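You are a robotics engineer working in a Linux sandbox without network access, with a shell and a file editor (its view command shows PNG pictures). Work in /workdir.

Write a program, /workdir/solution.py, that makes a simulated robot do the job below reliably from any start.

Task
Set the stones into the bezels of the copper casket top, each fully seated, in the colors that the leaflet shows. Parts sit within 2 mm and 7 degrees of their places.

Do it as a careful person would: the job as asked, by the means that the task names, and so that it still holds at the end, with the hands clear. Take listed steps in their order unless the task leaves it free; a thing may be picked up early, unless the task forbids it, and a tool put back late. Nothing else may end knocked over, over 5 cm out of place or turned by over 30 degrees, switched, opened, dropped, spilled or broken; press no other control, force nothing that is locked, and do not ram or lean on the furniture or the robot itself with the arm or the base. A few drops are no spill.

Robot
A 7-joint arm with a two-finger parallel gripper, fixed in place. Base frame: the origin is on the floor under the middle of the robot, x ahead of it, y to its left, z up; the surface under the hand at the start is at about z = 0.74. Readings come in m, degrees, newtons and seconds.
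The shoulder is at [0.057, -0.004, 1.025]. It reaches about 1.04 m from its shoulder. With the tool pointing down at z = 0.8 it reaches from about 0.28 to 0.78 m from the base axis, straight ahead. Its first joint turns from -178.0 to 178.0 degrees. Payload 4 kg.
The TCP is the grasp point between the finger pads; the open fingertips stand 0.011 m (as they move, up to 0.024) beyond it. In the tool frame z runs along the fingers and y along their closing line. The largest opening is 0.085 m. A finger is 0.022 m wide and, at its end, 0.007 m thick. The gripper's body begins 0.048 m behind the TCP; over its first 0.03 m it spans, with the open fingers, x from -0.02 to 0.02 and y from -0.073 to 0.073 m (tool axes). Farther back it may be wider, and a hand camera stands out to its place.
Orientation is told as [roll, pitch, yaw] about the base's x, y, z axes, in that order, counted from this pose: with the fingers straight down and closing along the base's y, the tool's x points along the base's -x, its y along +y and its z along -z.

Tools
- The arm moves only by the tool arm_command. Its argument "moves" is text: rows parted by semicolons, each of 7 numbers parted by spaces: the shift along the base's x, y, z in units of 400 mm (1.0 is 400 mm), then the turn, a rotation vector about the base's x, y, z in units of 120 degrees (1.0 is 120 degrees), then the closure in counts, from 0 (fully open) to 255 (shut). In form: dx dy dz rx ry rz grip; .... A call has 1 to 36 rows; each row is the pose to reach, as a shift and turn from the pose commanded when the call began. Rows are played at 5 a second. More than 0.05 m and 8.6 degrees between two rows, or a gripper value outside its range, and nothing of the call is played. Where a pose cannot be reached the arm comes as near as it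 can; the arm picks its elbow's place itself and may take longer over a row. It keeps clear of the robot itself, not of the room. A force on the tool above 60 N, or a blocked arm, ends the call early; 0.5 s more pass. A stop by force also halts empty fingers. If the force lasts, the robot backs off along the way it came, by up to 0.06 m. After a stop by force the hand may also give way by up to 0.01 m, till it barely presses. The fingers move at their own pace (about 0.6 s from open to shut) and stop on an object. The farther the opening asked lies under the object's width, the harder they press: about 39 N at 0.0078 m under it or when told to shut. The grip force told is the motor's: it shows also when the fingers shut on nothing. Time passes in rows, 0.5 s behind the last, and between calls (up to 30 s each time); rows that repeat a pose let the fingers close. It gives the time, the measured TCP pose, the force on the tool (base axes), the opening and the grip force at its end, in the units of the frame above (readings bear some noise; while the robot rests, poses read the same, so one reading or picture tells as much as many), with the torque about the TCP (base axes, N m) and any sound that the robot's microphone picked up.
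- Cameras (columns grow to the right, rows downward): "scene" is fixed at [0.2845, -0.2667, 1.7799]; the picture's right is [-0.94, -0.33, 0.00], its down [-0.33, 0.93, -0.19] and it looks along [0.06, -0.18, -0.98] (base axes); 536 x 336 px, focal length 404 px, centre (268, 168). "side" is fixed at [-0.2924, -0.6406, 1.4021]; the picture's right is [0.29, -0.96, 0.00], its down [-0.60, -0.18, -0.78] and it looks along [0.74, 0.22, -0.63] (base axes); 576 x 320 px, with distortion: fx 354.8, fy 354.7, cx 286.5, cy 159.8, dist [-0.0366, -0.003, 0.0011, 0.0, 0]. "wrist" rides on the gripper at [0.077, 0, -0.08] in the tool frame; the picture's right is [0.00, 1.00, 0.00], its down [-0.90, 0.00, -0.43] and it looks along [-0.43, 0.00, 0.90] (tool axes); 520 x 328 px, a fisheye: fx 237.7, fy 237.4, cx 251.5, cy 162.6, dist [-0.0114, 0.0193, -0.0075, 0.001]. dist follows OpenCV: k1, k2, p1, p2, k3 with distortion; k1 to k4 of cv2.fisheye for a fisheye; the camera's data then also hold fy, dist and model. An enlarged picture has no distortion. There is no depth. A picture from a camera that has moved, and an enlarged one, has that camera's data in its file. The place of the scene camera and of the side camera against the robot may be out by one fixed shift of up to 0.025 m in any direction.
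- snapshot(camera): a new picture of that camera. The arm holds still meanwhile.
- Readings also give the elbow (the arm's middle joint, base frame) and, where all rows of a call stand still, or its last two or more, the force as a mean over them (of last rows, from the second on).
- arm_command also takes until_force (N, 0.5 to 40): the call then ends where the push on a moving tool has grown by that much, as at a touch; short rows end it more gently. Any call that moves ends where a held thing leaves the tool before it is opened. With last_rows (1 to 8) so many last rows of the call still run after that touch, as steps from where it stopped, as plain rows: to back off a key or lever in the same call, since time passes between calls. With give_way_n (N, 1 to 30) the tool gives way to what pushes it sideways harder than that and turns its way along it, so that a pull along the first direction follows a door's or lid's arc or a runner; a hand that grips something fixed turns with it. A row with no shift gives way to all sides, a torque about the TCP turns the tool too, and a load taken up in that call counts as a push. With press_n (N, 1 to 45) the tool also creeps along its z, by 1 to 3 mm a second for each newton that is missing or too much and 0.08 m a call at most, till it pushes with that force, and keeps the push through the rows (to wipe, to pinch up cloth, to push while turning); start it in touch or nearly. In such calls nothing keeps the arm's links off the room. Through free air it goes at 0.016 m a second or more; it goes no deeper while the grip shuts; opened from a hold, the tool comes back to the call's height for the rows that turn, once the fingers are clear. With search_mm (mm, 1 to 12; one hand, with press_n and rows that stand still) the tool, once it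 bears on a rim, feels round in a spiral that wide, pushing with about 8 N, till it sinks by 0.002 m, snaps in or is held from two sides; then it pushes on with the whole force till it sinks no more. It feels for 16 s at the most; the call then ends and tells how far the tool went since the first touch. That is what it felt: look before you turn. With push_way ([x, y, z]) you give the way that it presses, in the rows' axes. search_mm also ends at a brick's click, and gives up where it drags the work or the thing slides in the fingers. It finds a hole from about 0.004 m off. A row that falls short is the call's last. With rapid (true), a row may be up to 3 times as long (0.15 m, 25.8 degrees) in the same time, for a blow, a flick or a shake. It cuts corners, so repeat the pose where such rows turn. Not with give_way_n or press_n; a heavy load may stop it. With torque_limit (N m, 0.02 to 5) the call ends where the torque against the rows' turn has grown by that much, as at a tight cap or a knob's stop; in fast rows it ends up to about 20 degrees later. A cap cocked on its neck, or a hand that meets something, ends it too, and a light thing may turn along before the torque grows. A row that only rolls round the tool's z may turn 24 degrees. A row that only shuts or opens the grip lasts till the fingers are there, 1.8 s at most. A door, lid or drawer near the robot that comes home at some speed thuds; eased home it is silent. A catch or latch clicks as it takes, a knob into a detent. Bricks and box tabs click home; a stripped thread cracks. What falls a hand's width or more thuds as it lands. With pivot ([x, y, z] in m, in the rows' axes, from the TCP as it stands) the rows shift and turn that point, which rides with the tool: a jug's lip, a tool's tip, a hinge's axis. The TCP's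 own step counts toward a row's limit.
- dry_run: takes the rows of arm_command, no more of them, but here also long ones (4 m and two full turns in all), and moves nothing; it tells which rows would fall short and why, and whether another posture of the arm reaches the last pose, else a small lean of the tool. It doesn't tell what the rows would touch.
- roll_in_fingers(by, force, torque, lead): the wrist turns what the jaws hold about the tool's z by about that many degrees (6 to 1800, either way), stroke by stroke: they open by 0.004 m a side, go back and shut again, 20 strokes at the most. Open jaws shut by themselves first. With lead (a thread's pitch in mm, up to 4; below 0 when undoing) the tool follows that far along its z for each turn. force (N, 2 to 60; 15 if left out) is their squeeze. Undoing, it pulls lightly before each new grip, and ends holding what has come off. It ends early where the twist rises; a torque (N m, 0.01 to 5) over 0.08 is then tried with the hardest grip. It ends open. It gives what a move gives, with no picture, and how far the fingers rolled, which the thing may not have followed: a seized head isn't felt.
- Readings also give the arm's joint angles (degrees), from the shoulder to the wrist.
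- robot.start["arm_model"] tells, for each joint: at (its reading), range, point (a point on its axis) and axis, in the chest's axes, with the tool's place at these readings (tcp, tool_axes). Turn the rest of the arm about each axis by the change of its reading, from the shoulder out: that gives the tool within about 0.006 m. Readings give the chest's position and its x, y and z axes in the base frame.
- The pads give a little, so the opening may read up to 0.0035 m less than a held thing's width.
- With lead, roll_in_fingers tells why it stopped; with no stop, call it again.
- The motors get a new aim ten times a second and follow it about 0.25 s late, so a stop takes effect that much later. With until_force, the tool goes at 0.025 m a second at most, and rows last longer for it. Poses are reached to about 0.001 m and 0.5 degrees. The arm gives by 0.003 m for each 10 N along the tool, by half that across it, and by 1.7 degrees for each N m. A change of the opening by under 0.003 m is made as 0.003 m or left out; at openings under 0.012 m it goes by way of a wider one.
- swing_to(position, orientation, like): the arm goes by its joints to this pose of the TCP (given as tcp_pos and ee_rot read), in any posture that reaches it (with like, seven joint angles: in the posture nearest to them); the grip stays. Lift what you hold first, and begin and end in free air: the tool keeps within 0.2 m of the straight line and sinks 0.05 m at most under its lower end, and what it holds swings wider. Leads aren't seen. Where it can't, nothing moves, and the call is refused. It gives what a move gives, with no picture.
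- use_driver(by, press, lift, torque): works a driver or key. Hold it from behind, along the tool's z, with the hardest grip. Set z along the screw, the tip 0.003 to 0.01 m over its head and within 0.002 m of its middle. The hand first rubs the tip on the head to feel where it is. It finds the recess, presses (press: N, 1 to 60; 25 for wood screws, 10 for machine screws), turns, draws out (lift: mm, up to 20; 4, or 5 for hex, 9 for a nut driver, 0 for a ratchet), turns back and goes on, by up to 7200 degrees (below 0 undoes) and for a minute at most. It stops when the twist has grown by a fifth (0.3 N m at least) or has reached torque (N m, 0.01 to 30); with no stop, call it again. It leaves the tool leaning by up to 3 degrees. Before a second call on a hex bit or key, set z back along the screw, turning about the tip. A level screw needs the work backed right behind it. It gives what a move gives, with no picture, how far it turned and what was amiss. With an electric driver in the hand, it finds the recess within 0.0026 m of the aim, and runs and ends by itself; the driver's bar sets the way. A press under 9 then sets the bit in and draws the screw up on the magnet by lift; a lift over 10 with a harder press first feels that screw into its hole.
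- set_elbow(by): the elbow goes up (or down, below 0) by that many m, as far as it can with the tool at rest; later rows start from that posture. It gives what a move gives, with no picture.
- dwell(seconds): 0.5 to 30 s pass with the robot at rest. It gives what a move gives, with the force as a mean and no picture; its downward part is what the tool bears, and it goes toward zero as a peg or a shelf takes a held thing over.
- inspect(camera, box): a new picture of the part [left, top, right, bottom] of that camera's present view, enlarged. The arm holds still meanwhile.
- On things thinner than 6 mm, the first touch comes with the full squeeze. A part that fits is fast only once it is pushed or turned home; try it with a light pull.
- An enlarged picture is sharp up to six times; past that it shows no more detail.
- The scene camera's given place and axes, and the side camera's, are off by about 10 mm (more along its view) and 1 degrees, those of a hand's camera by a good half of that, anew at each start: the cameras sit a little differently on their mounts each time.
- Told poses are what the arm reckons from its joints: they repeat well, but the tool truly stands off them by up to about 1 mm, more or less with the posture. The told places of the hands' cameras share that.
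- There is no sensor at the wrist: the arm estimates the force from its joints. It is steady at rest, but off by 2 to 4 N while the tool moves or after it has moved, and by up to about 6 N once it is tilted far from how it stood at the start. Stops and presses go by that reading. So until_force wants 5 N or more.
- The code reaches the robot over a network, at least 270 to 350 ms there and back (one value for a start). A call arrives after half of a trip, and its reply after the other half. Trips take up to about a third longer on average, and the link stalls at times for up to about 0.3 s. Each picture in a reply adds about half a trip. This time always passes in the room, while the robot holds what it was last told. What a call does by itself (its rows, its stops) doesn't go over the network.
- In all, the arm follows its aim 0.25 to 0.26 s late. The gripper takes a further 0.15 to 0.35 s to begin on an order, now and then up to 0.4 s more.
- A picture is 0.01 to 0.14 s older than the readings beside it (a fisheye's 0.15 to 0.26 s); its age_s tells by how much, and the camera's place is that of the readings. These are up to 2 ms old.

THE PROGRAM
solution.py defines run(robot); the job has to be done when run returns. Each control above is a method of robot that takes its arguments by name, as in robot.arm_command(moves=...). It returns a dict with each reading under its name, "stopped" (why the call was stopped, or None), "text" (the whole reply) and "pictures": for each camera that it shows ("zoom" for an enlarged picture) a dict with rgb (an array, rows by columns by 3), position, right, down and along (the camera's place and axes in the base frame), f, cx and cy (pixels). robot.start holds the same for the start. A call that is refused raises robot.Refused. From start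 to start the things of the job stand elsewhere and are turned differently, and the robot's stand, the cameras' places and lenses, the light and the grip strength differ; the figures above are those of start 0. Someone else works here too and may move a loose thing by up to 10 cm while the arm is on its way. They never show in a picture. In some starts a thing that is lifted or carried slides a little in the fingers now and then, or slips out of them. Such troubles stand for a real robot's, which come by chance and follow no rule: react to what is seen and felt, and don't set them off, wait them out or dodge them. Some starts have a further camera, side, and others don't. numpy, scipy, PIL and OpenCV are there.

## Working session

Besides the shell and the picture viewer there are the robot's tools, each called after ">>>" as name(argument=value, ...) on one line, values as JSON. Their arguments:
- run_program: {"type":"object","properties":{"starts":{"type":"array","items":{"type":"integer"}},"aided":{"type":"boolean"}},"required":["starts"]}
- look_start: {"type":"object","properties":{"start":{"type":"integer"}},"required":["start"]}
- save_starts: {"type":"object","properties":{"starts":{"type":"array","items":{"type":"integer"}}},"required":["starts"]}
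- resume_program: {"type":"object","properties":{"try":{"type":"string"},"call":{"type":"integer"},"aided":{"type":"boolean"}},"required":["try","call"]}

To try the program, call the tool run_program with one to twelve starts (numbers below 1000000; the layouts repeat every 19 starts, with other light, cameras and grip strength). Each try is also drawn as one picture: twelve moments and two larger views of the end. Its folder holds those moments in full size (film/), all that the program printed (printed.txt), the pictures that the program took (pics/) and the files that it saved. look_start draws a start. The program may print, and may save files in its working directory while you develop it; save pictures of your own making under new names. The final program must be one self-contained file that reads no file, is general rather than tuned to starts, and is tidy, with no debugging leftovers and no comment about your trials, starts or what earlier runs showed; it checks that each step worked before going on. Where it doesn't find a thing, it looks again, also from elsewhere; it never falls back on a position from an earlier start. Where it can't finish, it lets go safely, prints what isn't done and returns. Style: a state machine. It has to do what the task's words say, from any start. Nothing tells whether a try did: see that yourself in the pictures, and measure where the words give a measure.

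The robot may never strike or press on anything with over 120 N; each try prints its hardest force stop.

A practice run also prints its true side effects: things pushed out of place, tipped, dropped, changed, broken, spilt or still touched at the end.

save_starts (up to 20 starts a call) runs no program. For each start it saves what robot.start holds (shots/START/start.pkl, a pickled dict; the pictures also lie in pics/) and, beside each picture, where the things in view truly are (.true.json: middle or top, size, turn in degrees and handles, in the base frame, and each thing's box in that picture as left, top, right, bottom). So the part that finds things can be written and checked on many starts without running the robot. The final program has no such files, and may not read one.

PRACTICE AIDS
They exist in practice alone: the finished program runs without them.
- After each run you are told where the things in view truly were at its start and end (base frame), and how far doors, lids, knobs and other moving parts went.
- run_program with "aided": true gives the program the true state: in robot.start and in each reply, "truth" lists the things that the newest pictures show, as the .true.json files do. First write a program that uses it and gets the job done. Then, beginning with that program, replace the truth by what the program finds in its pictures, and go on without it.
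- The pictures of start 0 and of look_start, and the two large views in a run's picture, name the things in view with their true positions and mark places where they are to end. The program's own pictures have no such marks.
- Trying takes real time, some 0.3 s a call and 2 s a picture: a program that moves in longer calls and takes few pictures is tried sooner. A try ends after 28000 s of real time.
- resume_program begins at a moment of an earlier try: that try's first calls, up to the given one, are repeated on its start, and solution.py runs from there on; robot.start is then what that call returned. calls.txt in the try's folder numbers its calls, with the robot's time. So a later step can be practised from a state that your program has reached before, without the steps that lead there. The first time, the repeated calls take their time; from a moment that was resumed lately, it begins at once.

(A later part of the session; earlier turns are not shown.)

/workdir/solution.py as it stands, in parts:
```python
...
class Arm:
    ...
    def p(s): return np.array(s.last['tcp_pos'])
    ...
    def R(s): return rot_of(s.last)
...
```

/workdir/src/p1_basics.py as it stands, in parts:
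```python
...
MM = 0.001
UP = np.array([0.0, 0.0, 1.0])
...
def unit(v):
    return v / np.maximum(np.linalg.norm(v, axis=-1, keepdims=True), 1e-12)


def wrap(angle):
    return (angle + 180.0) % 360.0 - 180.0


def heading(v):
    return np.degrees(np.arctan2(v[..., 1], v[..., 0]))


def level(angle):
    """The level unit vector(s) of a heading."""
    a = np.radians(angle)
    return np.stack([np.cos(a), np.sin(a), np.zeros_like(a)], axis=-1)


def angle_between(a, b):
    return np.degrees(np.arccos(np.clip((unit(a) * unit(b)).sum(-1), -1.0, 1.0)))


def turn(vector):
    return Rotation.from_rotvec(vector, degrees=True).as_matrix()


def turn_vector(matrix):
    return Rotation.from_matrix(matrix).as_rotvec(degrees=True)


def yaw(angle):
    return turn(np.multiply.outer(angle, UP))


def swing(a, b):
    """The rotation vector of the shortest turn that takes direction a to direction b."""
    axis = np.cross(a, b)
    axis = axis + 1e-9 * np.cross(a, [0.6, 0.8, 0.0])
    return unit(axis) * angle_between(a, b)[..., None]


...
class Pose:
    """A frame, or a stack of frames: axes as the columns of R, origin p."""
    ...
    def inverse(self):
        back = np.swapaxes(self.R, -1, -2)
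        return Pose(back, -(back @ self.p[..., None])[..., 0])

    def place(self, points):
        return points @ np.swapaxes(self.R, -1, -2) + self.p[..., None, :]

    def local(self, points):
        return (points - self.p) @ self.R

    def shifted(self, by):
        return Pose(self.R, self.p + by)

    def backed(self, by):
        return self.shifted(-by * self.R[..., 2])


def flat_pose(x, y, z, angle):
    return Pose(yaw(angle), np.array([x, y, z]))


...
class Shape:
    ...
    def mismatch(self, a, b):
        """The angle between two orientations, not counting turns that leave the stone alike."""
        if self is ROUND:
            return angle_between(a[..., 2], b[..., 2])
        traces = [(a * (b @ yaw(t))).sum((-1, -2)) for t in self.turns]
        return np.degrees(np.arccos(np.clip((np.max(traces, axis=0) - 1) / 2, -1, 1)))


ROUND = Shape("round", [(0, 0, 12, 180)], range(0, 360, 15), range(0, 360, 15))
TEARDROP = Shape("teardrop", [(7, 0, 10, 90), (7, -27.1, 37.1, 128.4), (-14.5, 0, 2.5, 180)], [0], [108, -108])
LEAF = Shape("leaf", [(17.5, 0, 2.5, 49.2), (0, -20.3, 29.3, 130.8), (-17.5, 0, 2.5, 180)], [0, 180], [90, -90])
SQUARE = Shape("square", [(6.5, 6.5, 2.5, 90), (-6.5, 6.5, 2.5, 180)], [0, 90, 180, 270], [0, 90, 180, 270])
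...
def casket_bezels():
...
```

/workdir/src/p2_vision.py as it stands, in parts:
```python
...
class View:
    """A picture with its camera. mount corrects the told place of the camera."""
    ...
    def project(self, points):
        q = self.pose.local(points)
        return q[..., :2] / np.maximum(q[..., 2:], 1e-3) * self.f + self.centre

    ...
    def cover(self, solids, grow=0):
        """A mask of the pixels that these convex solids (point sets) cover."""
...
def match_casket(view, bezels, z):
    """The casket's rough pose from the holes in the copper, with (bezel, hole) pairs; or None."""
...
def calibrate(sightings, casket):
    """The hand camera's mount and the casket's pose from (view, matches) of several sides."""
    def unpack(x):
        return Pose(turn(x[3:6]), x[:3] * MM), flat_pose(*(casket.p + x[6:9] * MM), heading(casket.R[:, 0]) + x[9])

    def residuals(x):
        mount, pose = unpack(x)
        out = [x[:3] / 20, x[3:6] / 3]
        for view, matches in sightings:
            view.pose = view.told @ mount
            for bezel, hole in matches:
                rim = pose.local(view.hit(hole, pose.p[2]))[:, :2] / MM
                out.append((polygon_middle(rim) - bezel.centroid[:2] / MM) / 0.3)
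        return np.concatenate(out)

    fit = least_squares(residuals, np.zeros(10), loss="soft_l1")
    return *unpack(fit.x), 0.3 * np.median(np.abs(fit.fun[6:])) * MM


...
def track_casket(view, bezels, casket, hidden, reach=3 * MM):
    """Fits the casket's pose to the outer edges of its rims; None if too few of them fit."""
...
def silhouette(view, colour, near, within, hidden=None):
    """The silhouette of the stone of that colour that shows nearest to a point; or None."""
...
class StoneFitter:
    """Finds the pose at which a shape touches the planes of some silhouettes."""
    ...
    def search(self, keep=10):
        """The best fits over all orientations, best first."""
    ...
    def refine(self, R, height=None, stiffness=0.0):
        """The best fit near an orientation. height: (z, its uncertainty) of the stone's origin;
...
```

```bash
cd /workdir
cat > src/p3_arm.py <<'E'
# ---------------------------------------------------------------- the arm

FULL_OPENING = 0.085
PAD_HALF = 0.011
HAND_DOWN = np.diag([1.0, -1.0, -1.0])


def tip_reach(opening):
    """How far the fingertips stand beyond the TCP at an opening."""
    return 0.0242 - 0.057 + np.sqrt(0.057 ** 2 - (opening / 2 - 0.006) ** 2)


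def tool_axes(camera_heading, pitch=0.0):
    """The tool's axes with the hand camera toward a heading; a pitch over 0 leans the camera down."""
    return yaw(camera_heading) @ turn([0, pitch, 0]) @ HAND_DOWN


def lean_and_heading(R):
    """Splits the tool's axes into a lean from the plumb line (a rotation vector) and a heading."""
    lean = swing(-UP, R[..., 2])
    return lean, heading((turn(-lean) @ R)[..., 0])


class Arm:
    """The robot's controls, spoken to in absolute poses."""
    ROW_TURN = 8.0

    def __init__(self, robot):
        self.robot, self.reading = robot, robot.start
        self.opening = FULL_OPENING
        self.lens = robot.start["pictures"]["wrist"]
        self.told_camera = self.pose.inverse() @ View(self.lens).told
        self.mount = Pose(np.eye(3), np.zeros(3))
        model = robot.start["arm_model"]
        joints = np.array(model["point"])
        self.shoulder = np.array(robot.start["chest position"]) + [*joints[0, :2], joints[1, 2]]
        self.upper_arm, self.forearm, self.hand = np.linalg.norm(
            np.diff([joints[1], joints[3], joints[5], model["tcp"]], axis=0), axis=1)

    @property
    def pose(self):
        axes = Rotation.from_euler("xyz", self.reading["ee_rot"], degrees=True).as_matrix()
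        return Pose(axes @ np.diag([-1.0, 1.0, -1.0]), np.array(self.reading["tcp_pos"], float))

    @property
    def camera(self):
        """The hand camera in the tool's frame."""
        return self.told_camera @ self.mount

    @property
    def width(self):
        return self.reading["grip_width"]

    def azimuth(self, point):
        return heading(point - self.shoulder)

    def spin(self, pose):
        """The hand camera's heading, counted from straight away from the shoulder."""
        return wrap(lean_and_heading(pose.R)[1] - self.azimuth(pose.p))

    def joints_of(self, pose):
        """The elbow and the wrist for a pose of the tool, with the elbow up."""
        wrist = pose.p - self.hand * pose.R[..., 2]
        span = np.linalg.norm(wrist - self.shoulder, axis=-1, keepdims=True)
        along = (wrist - self.shoulder) / span
        foot = np.minimum((span ** 2 + self.upper_arm ** 2 - self.forearm ** 2) / (2 * span), self.upper_arm)
        rise = unit(UP - along * along[..., 2:]) * np.sqrt(self.upper_arm ** 2 - foot ** 2)
        return self.shoulder + along * foot + rise, wrist

    def strain(self, pose):
        """0 for an easy pose; rises toward the joints' ends and is infinite beyond them."""
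        elbow, wrist = self.joints_of(pose)
        span = np.linalg.norm(wrist - self.shoulder, axis=-1)
        spare = self.upper_arm + self.forearm - span
        fore, fingers = unit(wrist - elbow), pose.R[..., 2]
        side = unit(np.cross(UP, wrist - self.shoulder))
        bend = angle_between(fore, fingers)
        roll = np.degrees(np.arctan2((fingers * side).sum(-1), (fingers * np.cross(side, fore)).sum(-1)))
        spin = np.abs(self.spin(pose))
        strain = (np.maximum(0.05 - spare, 0) * 10 + np.maximum(0.36 - span, 0) * 10
                  + np.maximum(spin - 110, 0) / 100 + np.maximum(25 - bend, 0) / 25
                  + np.maximum(np.abs(roll) - 80, 0) / 40)
        return np.where((spare < 0.014) | (span < 0.28) | (bend > 108) | (spin > 160), np.inf, strain)

    def line(self, start, goal, step=0.045):
        """Poses along a straight line; the hand turns the way that keeps its last joint in range."""
        (lean0, head0), (lean1, _) = lean_and_heading(start.R), lean_and_heading(goal.R)
        spin0, spin1, last_joint = self.spin(start), self.spin(goal), self.reading["joint angles"][6]
        if abs(spin0) > 120 and angle_between(start.R[:, 0], self.pose.R[:, 0]) < 5:
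            spin0 = last_joint + wrap(spin0 - last_joint)
        by = wrap(self.azimuth(goal.p) - self.azimuth(start.p)) + spin1 - spin0
        if np.linalg.norm(turn_vector(goal.R @ start.R.T)) < 15 and np.linalg.norm(goal.p - start.p) < 0.2:
            by = wrap(by)
        angle = np.hypot(by, np.linalg.norm(lean1 - lean0))
        count = int(max(np.linalg.norm(goal.p - start.p) / step, angle / (0.9 * self.ROW_TURN))) + 1
        return [Pose(turn(lean0 + (lean1 - lean0) * k) @ tool_axes(head0 + by * k), start.p + (goal.p - start.p) * k)
                for k in np.arange(1, count + 1) / count]

    def _rows(self, poses, opening):
        here = self.pose
        counts = round(255 * (1 - np.clip(opening / FULL_OPENING, 0, 1)))
        rows = [np.r_[(q.p - here.p) / 0.4, turn_vector(q.R @ here.R.T) / 120] for q in poses]
        return ";".join(" ".join(f"{v:.6f}" for v in row) + f" {counts}" for row in rows)

    def play(self, poses, opening=None, **options):
        """Goes through these poses; False if the move was cut short."""
        self.opening = self.opening if opening is None else opening
        while poses:
            turned = [np.linalg.norm(turn_vector(q.R @ self.pose.R.T)) for q in poses[:36]]
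            count = next((k for k, angle in enumerate(turned) if angle > 165), len(turned))
            self.reading = self.robot.arm_command(moves=self._rows(poses[:count], self.opening), **options)
            if self.reading["stopped"] or np.linalg.norm(self.pose.p - poses[count - 1].p) > 0.006:
                return False
            poses = poses[count:]
        return True

    def move(self, goal, step=0.045, opening=None, **options):
        return self.play(self.line(self.pose, goal, step), opening, **options)

    def grip(self, opening):
        self.opening = opening
        self.reading = self.robot.arm_command(moves=self._rows([self.pose] * 2, opening))

    def picture(self, target, half):
        """An enlarged picture from the hand camera: about `half` to each side of a point."""
        ray = (self.pose @ self.camera).local(target)
        middle = unit(ray[:2]) * np.radians(angle_between(ray, UP)) * self.lens["f"] + [self.lens["cx"], self.lens["cy"]]
        extent = np.arctan2(half, np.linalg.norm(ray)) * self.lens["f"]
        size = np.array(self.lens["rgb"].shape[1::-1])
        box = np.r_[np.clip(middle - extent, 0, size - 40), np.clip(middle + extent, 40, size)]
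        reply = self.robot.inspect(camera="wrist", box=[int(round(v)) for v in box])
        return View(reply["pictures"]["zoom"], self.mount)

    def viewpoint(self, target, R, distance, dip=-8.0):
        """The tool's pose that shows a point at a distance, dip degrees under the picture's middle."""
        ray = np.array([0, np.sin(np.radians(dip)), np.cos(np.radians(dip))]) * distance
        return Pose(R, target - R @ self.camera.place(ray[None])[0])


E
cat > src/dev.py <<'E'


class Recorder:
    def __init__(self, robot):
        import pickle
        self._r, self.start, self.Refused, self.log = robot, robot.start, robot.Refused, [('start', {}, robot.start)]
    def __getattr__(self, name):
        f = getattr(self._r, name)
        def call(**kw):
            try: r = f(**kw)
            except self.Refused as e:
                self.log.append((name, kw, str(e))); raise
            self.log.append((name, kw, r)); return r
        return call
    def save(self):
        import pickle; pickle.dump(self.log, open('rec.pkl', 'wb'))

_run = run
def run(robot):
    np.set_printoptions(suppress=True, linewidth=200, precision=2)
    rec = Recorder(robot)
    try: _run(rec)
    finally: rec.save()
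E
cat > expbase.py <<'E'
def say(a,tag,goal=None):
    r=a.reading; e='' if goal is None else 'err %s %s'%(((a.pose.p-goal.p)*1000).round(1),turn_vector(a.pose.R@goal.R.T).round(1))
    extra={k:v for k,v in r.items() if k not in ('stopped','text','t','tcp_pos','ee_rot','ft_force','moment','grip_width','grasp_force','joint angles','elbow',"joints allow a turn about the tool's z of",'chest position','chest axes','truth','pictures')}
    print(tag,'t',r['t'],'z %.1f'%(r['tcp_pos'][2]*1000),e,'F',r['ft_force'],'w %.1f'%(r['grip_width']*1000),r['grasp_force'],r['stopped'] or '',extra or '')
def hop(a,goal,z=0.85,**kw):
    h=a.pose; up=Pose(h.R,np.r_[h.p[:2],max(z,h.p[2])]); over=Pose(goal.R,np.r_[goal.p[:2],max(z,goal.p[2])])
    L=(a.line(h,up) if up.p[2]>h.p[2] else [])+a.line(up,over)+(a.line(over,goal) if over.p[2]>goal.p[2] else [])
    if not a.play(L,**kw): say(a,'HOP SHORT',goal)
def calib(a,c):
    B=casket_bezels(); az=a.azimuth(c); S=[]
    sg=1 if a.reading['joint angles'][6]>0 else -1
    for h,pt in [(120,-10),(70,15),(0,-20),(-90,-20),(-90,15)]:
        hop(a,a.viewpoint(c,tool_axes(az+sg*h,pt),0.3)); v=a.picture(c,0.16); m=match_casket(v,B,0.765)
        if m: S.append((v,m[1])); ck=m[0]
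    a.mount,ck,err=calibrate(S,ck); print('calib',len(S),a.mount.p*1000,turn_vector(a.mount.R),ck.p*1000,heading(ck.R[:,0]),err*1000)
    return B,ck
def look(a,col,sh,X):
    az=a.azimuth(X); sl=[]; far=np.linalg.norm((X-a.shoulder)[:2])>0.66
    for h,pt,dip in ([(0,-35,-10),(0,-20,12)] if far else [(0,-10,-18),(0,10,10)]):
        hop(a,a.viewpoint(X,tool_axes(az+h,pt),0.2,dip),z=0.82); sl.append(silhouette(a.picture(X,0.04),col,X,0.03))
    F=StoneFitter(sh,sl).search()
    for f in F: f.low=f.pose.place(sh.vertices)[:,2].min(); f.total=f.cost+min(abs(f.low-0.74),abs(f.low-0.749))**2/(2*MM)**2
    F.sort(key=lambda f:f.total); b=F[0]; o=[f for f in F if sh.mismatch(f.pose.R,b.pose.R)>25][0]
    print('look',col,'mid',b.pose.place(sh.middle[None])[0]*1000,'tilt %.1f yaw %.1f low %.1f cost %.2f; next tilt %.0f low %.1f cost %.2f'%(angle_between(b.pose.R[:,2],UP),heading(b.pose.R[:,0]),b.low*1000,b.cost,angle_between(o.pose.R[:,2],UP),o.low*1000,o.cost))
    return b
def truth(a,name,X):
    a.robot.snapshot(camera='scene'); th=a.robot.log[-1][2]['truth']
    c=[t for t in th if name in t['name']]
    if c: t=min(c,key=lambda t:np.linalg.norm(np.array(t['centre'])-X)); print('   truth',t['name'],t['centre'],t['yaw'],t['tilt'],t['foot_top_z'])
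E
cat > explore3.py <<'E'
def run(robot):
    a=Arm(robot); th=robot.start['truth']
    c=np.array(th[0]['centre'])+[0,0,0.012]
    B,ck=calib(a,c); az=a.azimuth(c)
    for h in (-25,15):
        hop(a,Pose(tool_axes(az+h,-55),c+[0,0,0.2]-0.03*level(az)+level(az+90)*h*0.002)); a.robot.inspect(camera='wrist',box=[100,0,400,260])
    X=np.array([0.24,-0.33,0.74])
    for h in (0,90):
        hop(a,Pose(tool_axes(h+8.),X+[0,0,.1]),opening=0.03); a.robot.snapshot(camera='side'); v=View(robot.start['pictures']['side']); u=v.project(a.pose.p+[0,0,0.08])
        a.robot.inspect(camera='side',box=[int(u[0]-60),int(max(0,u[1]-60)),int(u[0]+60),int(u[1]+60)])
    a.grip(0); say(a,'closed'); a.picture(a.pose.p-UP*0.02,0.03)
    g=Pose(tool_axes(0.),X+UP*0.032); hop(a,g); say(a,'over',g)
    a.move(g.shifted(-UP*0.012),step=0.001,until_force=6); say(a,'touch')
    for k in range(3): a.move(a.pose.shifted(UP*0.0007)); say(a,'back')
    for col,sh,X,bz,off in [('yellow',ROUND,(.551,-.331,.757),B[0],(0,0)),('purple',TEARDROP,(.343,-.193,.748),B[1],(0,0)),('green',LEAF,(.423,-.315,.757),B[7],(1.3,0)),('blue',SQUARE,(.312,-.264,.748),B[10],(0,1.5)),('blue',SQUARE,(.477,-.365,.757),B[11],(2.2,0))]:
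        X=np.array(X); f=look(a,col,sh,X); z=0.74 if X[2]<0.75 else 0.749
        S=flat_pose(*f.pose.place(sh.middle[None])[0][:2],z,heading(f.pose.R[:,0])); w=2*sh.half[1]
        best=None
        for t in sh.turns:
            for s in (0,180):
                G=Pose(tool_axes(s+t),np.array([0.007*(sh is TEARDROP),0,0.0068+tip_reach(w)]))
                for t2 in sh.turns:
                    seat=ck@bz.seat@Pose(yaw(t2),np.zeros(3)); cost=abs(a.spin(S@G))+abs(a.spin(seat@G))
                    if best is None or cost<best[0]: best=(cost,G,seat)
        _,G,seat=best; g=S@G
        hop(a,g.backed(0.03),opening=w+0.016); say(a,'pre',g.backed(0.03)); a.move(g,step=0.01); say(a,'down',g)
        a.grip(0); say(a,'grip'); 
        if a.reading['grasp_force']<10: a.grip(0); say(a,'grip')
        held=a.pose.inverse()@S
        goal=(seat@held.inverse()).shifted(UP*0.013); hop(a,goal,z=0.83); say(a,'hover',goal)
        v=a.picture(seat.p+UP*0.01,0.055); est=a.pose@held
        sl=silhouette(v,col,est.p+UP*0.008,0.01); F=StoneFitter(sh,[sl]); f1=F.refine(est.R); f2=F.refine(est.R,(est.p[2],0.3*MM),0.5)
        for f in (f1,f2): print('  inhand',(a.pose.inverse()@f.pose).p*1000-held.p*1000,turn_vector(a.pose.R.T@f.pose.R@est.R.T@a.pose.R),round(f.cost,2))
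        q=track_casket(v,[b for b in B if not b.filled],ck,v.cover([est.place(sh.vertices)],8)); print('  casket',None if q is None else (((q@bz.pose).p-(ck@bz.pose).p)*1000,heading(q.R[:,0])-heading(ck.R[:,0])))
        if q is not None: seat=q@ck.inverse()@seat
        held=a.pose.inverse()@f2.pose
        goal=seat@held.inverse(); goal=goal.shifted(goal.R@[off[0]*MM,off[1]*MM,0])
        a.move(goal.shifted(UP*0.0075)); say(a,'above',goal)
        a.play([goal.shifted(UP*k*MM) for k in (6,5,4,3,2,1,0,-1,-2,-3,-4)],until_force=7); say(a,'insert',goal)
        a.picture(seat.p+UP*0.01,0.035)
        a.play([a.pose.shifted(-UP*k*MM) for k in (1,2,3,4,5,6)],until_force=20); say(a,'press',goal)
        a.move(Pose(goal.R,np.r_[a.pose.p[:2],a.pose.p[2]+0.002]),step=0.001); say(a,'pull',goal)
        a.move(a.pose.shifted(UP*0.002),step=0.001,until_force=6); say(a,'pull',goal)
        a.move(a.pose.shifted(-UP*0.006),step=0.001,until_force=7); say(a,'again',goal)
        a.grip(w+0.008); say(a,'open',goal); a.move(a.pose.shifted(UP*0.04)); a.picture(seat.p+UP*0.01,0.035); truth(a,col,seat.p); print('   seat',seat.p*1000,heading(seat.R[:,0])); bz.filled=True
E
cat > build.sh <<'E'
#!/bin/bash
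# build.sh exp FILE | dev | final
case $1 in
 exp) cat src/p1_basics.py src/p2_vision.py src/p3_arm.py expbase.py $2 src/dev.py > solution.py;;
 dev) cat src/p[0-9]_*.py src/dev.py > solution.py;;
 final) cat src/p[0-9]_*.py > solution.py;;
esac
python3 -m py_compile solution.py
E
chmod +x build.sh; sed -i 's|out = \[x\[:3\] / 20, x\[3:6\] / 3\]|out = [x[:3] / 8, x[3:6] / 0.5]|; s|bezel.centroid\[:2\] / MM) / 0.3)|bezel.centroid[:2] / MM))|; s|0.3 \* np.median(np.abs(fit.fun\[6:\]))|np.median(np.abs(fit.fun[6:]))|' src/p2_vision.py; ./build.sh exp explore3.py
```

```text
(no output)
```

>>> run_program(starts=[1], aided=true)

```text
start 1: the program crashed; ended at 96 s after 56 calls; force stops 0; side effects: none; picture: runs/006_start1/film.png
truly, at the start (base frame, m): copper casket top middle [0.314, -0.496, 0.753], turned -48.0 degrees; yellow round cabochon middle [0.551, -0.331, 0.757], turned -113.0 degrees; purple teardrop cabochon middle [0.574, -0.259, 0.757], turned -93.0 degrees; purple teardrop cabochon middle [0.2, -0.664, 0.757], turned -49.0 degrees; purple teardrop cabochon middle [0.343, -0.193, 0.748], turned -128.0 degrees; purple teardrop cabochon middle [0.169, -0.776, 0.757], turned -87.0 degrees; purple teardrop cabochon middle [0.05, -0.539, 0.748], turned -143.0 degrees; green leaf cabochon middle [0.033, -0.685, 0.757], turned -68.0 degrees; green leaf cabochon middle [0.423, -0.315, 0.757], turned -144.0 degrees; green leaf cabochon middle [0.632, -0.347, 0.757], turned 97.0 degrees; green leaf cabochon middle [0.086, -0.785, 0.757], turned -44.0 degrees; red square cabochon middle [0.585, -0.402, 0.757], turned -112.0 degrees; blue square cabochon middle [0.312, -0.264, 0.748], turned -109.0 degrees; red square cabochon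 middle [0.215, -0.758, 0.757], turned 168.0 degrees; blue square cabochon middle [0.477, -0.365, 0.757], turned 45.0 degrees; black square cabochon middle [0.149, -0.614, 0.757], turned -23.0 degrees
truly, at the end (base frame, m): copper casket top middle [0.314, -0.496, 0.753], turned -48.0 degrees; yellow round cabochon middle [0.315, -0.495, 0.769], turned -147.0 degrees; purple teardrop cabochon middle [0.574, -0.259, 0.757], turned -93.0 degrees; purple teardrop cabochon middle [0.2, -0.664, 0.757], turned -49.0 degrees; purple teardrop cabochon middle [0.309, -0.229, 0.749], turned -146.0 degrees; purple teardrop cabochon middle [0.169, -0.776, 0.757], turned -87.0 degrees; purple teardrop cabochon middle [0.05, -0.539, 0.748], turned -143.0 degrees; green leaf cabochon middle [0.033, -0.685, 0.757], turned -68.0 degrees; green leaf cabochon middle [0.423, -0.315, 0.757], turned -144.0 degrees; green leaf cabochon middle [0.632, -0.347, 0.757], turned 97.0 degrees; green leaf cabochon middle [0.086, -0.785, 0.757], turned -44.0 degrees; red square cabochon middle [0.585, -0.402, 0.757], turned -112.0 degrees; blue square cabochon middle [0.302, -0.261, 0.748], turned -149.0 degrees; red square cabochon middle [0.215, -0.758, 0.757], turned 168.0 degrees; blue square cabochon middle [0.477, -0.365, 0.757], turned 45.0 degrees; cabochon board middle [0.538, -0.343, 0.744], turned -133.0 degrees
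.0, 3.0, 7.9] w 23.8 21.2  
pull t 73.2 z 792.3 err [ 0.2 -1.   1.8] [0.3 0.1 0. ] F [-1.4, 1.9, 4.3] w 23.8 20.6  
again t 75.4 z 792.3 err [ 0.2 -0.9  1.8] [ 0.3 -0.   0. ] F [-1.0, 0.8, 1.1] w 23.8 21.0 stopped in row 7: the force on the tool changed by as much as was asked; the commanded pose now lies on the row's line, as far along as the tool got {'stopped in row 7': "the force on the tool changed by as much as was asked; the commanded pose now lies on the row's line, as far along as the tool got"}
open t 77.0 z 792.3 err [ 0.2 -1.   1.8] [ 0.3 -0.   0. ] F [-1.1, 0.5, 0.4] w 32.8 0.0  {'mean force': [-1.09, 0.55, 0.46]}
   truth yellow round cabochon [0.315, -0.495, 0.769] -147.0 0 [0.761, 0.778]
   seat [ 314.52 -494.27  759.79] -33.01319260392095
look purple mid [ 342.19 -192.78  748.4 ] tilt 1.7 yaw -128.1 low 739.6 cost 0.55; next tilt 179 low 736.8 cost 0.87
pre t 88.2 z 800.9 err [-0.1 -0.1  0. ] [0.7 0.1 0.2] F [-0.9, -0.4, 0.3] w 35.5 0.0  
down t 89.8 z 770.7 err [-0.7 -0.5 -0.2] [ 0.2 -0.2  0.1] F [0.2, -0.4, 0.6] w 35.5 0.0  
grip t 91.6 z 770.9  F [0.6, 0.1, 0.3] w 20.3 20.7  {'mean force': [0.53, -0.05, 0.45]}
HOP SHORT t 95.0 z 830.2 err [ -8.8 152.9  27.1] [ -0.2   0.6 110.8] F [-0.7, 1.7, -0.1] w 0.0 17.2 stopped in row 14: the held thing left the tool; the commanded pose is now the measured one {'stopped in row 14': 'the held thing left the tool; the commanded pose is now the measured one'}
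hover t 95.0 z 830.2 err [ -8.8 152.9  27.1] [ -0.2   0.6 110.8] F [-0.7, 1.7, -0.1] w 0.0 17.2 stopped in row 14: the held thing left the tool; the commanded pose is now the measured one {'stopped in row 14': 'the held thing left the tool; the commanded pose is now the measured one'}
Traceback (most recent call last):
  File "solution.py", line 768, in run
    try: _run(rec)
         ~~~~^^^^^
  File "solution.py", line 733, in run
    sl=silhouette(v,col,est.p+UP*0.008,0.01); F=StoneFitter(sh,[sl]); f1=F.refine(est.R); f2=F.refine(est.R,(est.p[2],0.3*MM),0.5)
                                                ~~~~~~~~~~~^^^^^^^^^
  File "solution.py", line 476, in __init__
    self.normals = np.vstack([s.normals for s in silhouettes])
                              ^^^^^^^^^
AttributeError: 'NoneType' object has no attribute 'normals'
```

```bash
cd /workdir && ls && cat build.sh && cat runs/006_start1/printed.txt && ls runs/006_start1 runs/006_start1/pics
```

```text
__pycache__
build.sh
col1.py
col2.py
expbase.py
explore1.py
explore2.py
explore3.py
fit1.pkl
fit1.py
fit2.py
fit3.py
fit4.py
fit5.py
h_leaf.pkl
h_round.pkl
h_square.pkl
h_tear.pkl
lib0.py
montage.py
pics
runs
shots
solution.py
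src
start0
t_vis.py
v
#!/bin/bash
# build.sh exp FILE | dev | final
case $1 in
 exp) cat src/p1_basics.py src/p2_vision.py src/p3_arm.py expbase.py $2 src/dev.py > solution.py;;
 dev) cat src/p[0-9]_*.py src/dev.py > solution.py;;
 final) cat src/p[0-9]_*.py > solution.py;;
esac
python3 -m py_compile solution.py
calib 5 [ 4.33 -5.03  7.56] [0.26 0.07 0.06] [ 314.3  -495.37  764.48] -48.12399965739632 0.12022085253947878
closed t 37.1 z 840.4  F [-0.5, 0.4, 0.4] w 0.0 16.3  {'mean force': [-0.52, 0.45, 0.43]}
over t 41.8 z 771.2 err [-0.1 -0.4 -0.8] [0.2 0.2 0.2] F [-0.2, 0.4, 0.5] w 0.0 17.3  
touch t 45.0 z 764.1  F [-0.5, 0.4, 0.5] w 0.0 17.0 stopped in row 12: the force on the tool changed by as much as was asked; the commanded pose now lies on the row's line, as far along as the tool got {'stopped in row 12': "the force on the tool changed by as much as was asked; the commanded pose now lies on the row's line, as far along as the tool got"}
back t 46.0 z 765.2  F [-1.0, 0.7, -1.3] w 0.0 16.9  
back t 47.0 z 765.1  F [-1.0, 0.6, -1.3] w 0.0 17.0  
back t 48.1 z 766.1  F [-0.9, 0.2, -1.8] w 0.0 17.0  
look yellow mid [ 550.97 -330.5   756.48] tilt 1.9 yaw -3.2 low 747.6 cost 0.81; next tilt 129 low 741.5 cost 2.03
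pre t 57.2 z 809.4 err [ 1.6  0.2 -0.3] [-0.1 -0.3 -0.1] F [0.4, 0.5, -0.4] w 40.2 0.0  
down t 58.7 z 779.7 err [-0.3  0.1  0. ] [-0.1 -0.3 -0.1] F [0.6, 0.8, 0.8] w 40.2 0.0  
grip t 60.5 z 780.1  F [0.5, 0.6, 1.1] w 23.8 20.7  {'mean force': [0.57, 0.72, 0.98]}
hover t 63.5 z 802.8 err [ 0.1 -0.2 -0.5] [0.1 0.4 0.2] F [-0.3, 0.0, -0.8] w 23.8 20.5  
  inhand [-0.01  0.5  -0.97] [ -2.43  -5.31 -12.13] 1.09
  inhand [-0.14  0.47 -0.37] [-2.7  -3.38 -4.47] 1.15
  casket (array([0.22, 1.1 , 0.61]), np.float64(0.11080705347536224))
above t 65.1 z 797.7 err [-0.3  0.9  7.2] [-0.1 -0.4  0.1] F [-0.6, 0.1, -1.0] w 23.8 21.0  
insert t 67.9 z 792.6 err [ 0.4 -0.3  2.1] [0.1 0.3 0. ] F [-1.2, 0.9, 0.9] w 23.8 20.5 stopped in row 10: the force on the tool changed by as much as was asked; the commanded pose now lies on the row's line, as far along as the tool got {'stopped in row 10': "the force on the tool changed by as much as was asked; the commanded pose now lies on the row's line, as far along as the tool got"}
press t 70.4 z 792.1 err [ 0.5 -0.8  1.6] [0.  0.4 0. ] F [-2.1, 3.6, 10.8] w 23.8 20.7  
pull t 71.8 z 792.3 err [ 0.2 -1.   1.8] [0.3 0.1 0. ] F [-2.0, 3.0, 7.9] w 23.8 21.2  
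pull t 73.2 z 792.3 err [ 0.2 -1.   1.8] [0.3 0.1 0. ] F [-1.4, 1.9, 4.3] w 23.8 20.6  
again t 75.4 z 792.3 err [ 0.2 -0.9  1.8] [ 0.3 -0.   0. ] F [-1.0, 0.8, 1.1] w 23.8 21.0 stopped in row 7: the force on the tool changed by as much as was asked; the commanded pose now lies on the row's line, as far along as the tool got {'stopped in row 7': "the force on the tool changed by as much as was asked; the commanded pose now lies on the row's line, as far along as the tool got"}
open t 77.0 z 792.3 err [ 0.2 -1.   1.8] [ 0.3 -0.   0. ] F [-1.1, 0.5, 0.4] w 32.8 0.0  {'mean force': [-1.09, 0.55, 0.46]}
   truth yellow round cabochon [0.315, -0.495, 0.769] -147.0 0 [0.761, 0.778]
   seat [ 314.52 -494.27  759.79] -33.01319260392095
look purple mid [ 342.19 -192.78  748.4 ] tilt 1.7 yaw -128.1 low 739.6 cost 0.55; next tilt 179 low 736.8 cost 0.87
pre t 88.2 z 800.9 err [-0.1 -0.1  0. ] [0.7 0.1 0.2] F [-0.9, -0.4, 0.3] w 35.5 0.0  
down t 89.8 z 770.7 err [-0.7 -0.5 -0.2] [ 0.2 -0.2  0.1] F [0.2, -0.4, 0.6] w 35.5 0.0  
grip t 91.6 z 770.9  F [0.6, 0.1, 0.3] w 20.3 20.7  {'mean force': [0.53, -0.05, 0.45]}
HOP SHORT t 95.0 z 830.2 err [ -8.8 152.9  27.1] [ -0.2   0.6 110.8] F [-0.7, 1.7, -0.1] w 0.0 17.2 stopped in row 14: the held thing left the tool; the commanded pose is now the measured one {'stopped in row 14': 'the held thing left the tool; the commanded pose is now the measured one'}
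hover t 95.0 z 830.2 err [ -8.8 152.9  27.1] [ -0.2   0.6 110.8] F [-0.7, 1.7, -0.1] w 0.0 17.2 stopped in row 14: the held thing left the tool; the commanded pose is now the measured one {'stopped in row 14': 'the held thing left the tool; the commanded pose is now the measured one'}
Traceback (most recent call last):
  File "solution.py", line 768, in run
    try: _run(rec)
         ~~~~^^^^^
  File "solution.py", line 733, in run
    sl=silhouette(v,col,est.p+UP*0.008,0.01); F=StoneFitter(sh,[sl]); f1=F.refine(est.R); f2=F.refine(est.R,(est.p[2],0.3*MM),0.5)
                                                ~~~~~~~~~~~^^^^^^^^^
  File "solution.py", line 476, in __init__
    self.normals = np.vstack([s.normals for s in silhouettes])
                              ^^^^^^^^^
AttributeError: 'NoneType' object has no attribute 'normals'
runs/006_start1:
calls.txt
film
film.png
pics
printed.txt
rec.pkl
solution.py

runs/006_start1/pics:
000_scene.json
000_scene.png
000_side.json
000_side.png
000_wrist.json
000_wrist.png
002_zoom.json
002_zoom.png
005_zoom.json
005_zoom.png
007_zoom.json
007_zoom.png
010_zoom.json
010_zoom.png
012_zoom.json
012_zoom.png
015_zoom.json
015_zoom.png
017_zoom.json
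017_zoom.png
020_side.json
020_side.png
021_zoom.json
021_zoom.png
023_side.json
023_side.png
025_zoom.json
025_zoom.png
027_zoom.json
027_zoom.png
036_zoom.json
036_zoom.png
039_zoom.json
039_zoom.png
045_zoom.json
045_zoom.png
049_zoom.json
049_zoom.png
057_zoom.json
057_zoom.png
059_scene.json
059_scene.png
061_zoom.json
061_zoom.png
063_zoom.json
063_zoom.png
070_zoom.json
070_zoom.png
```

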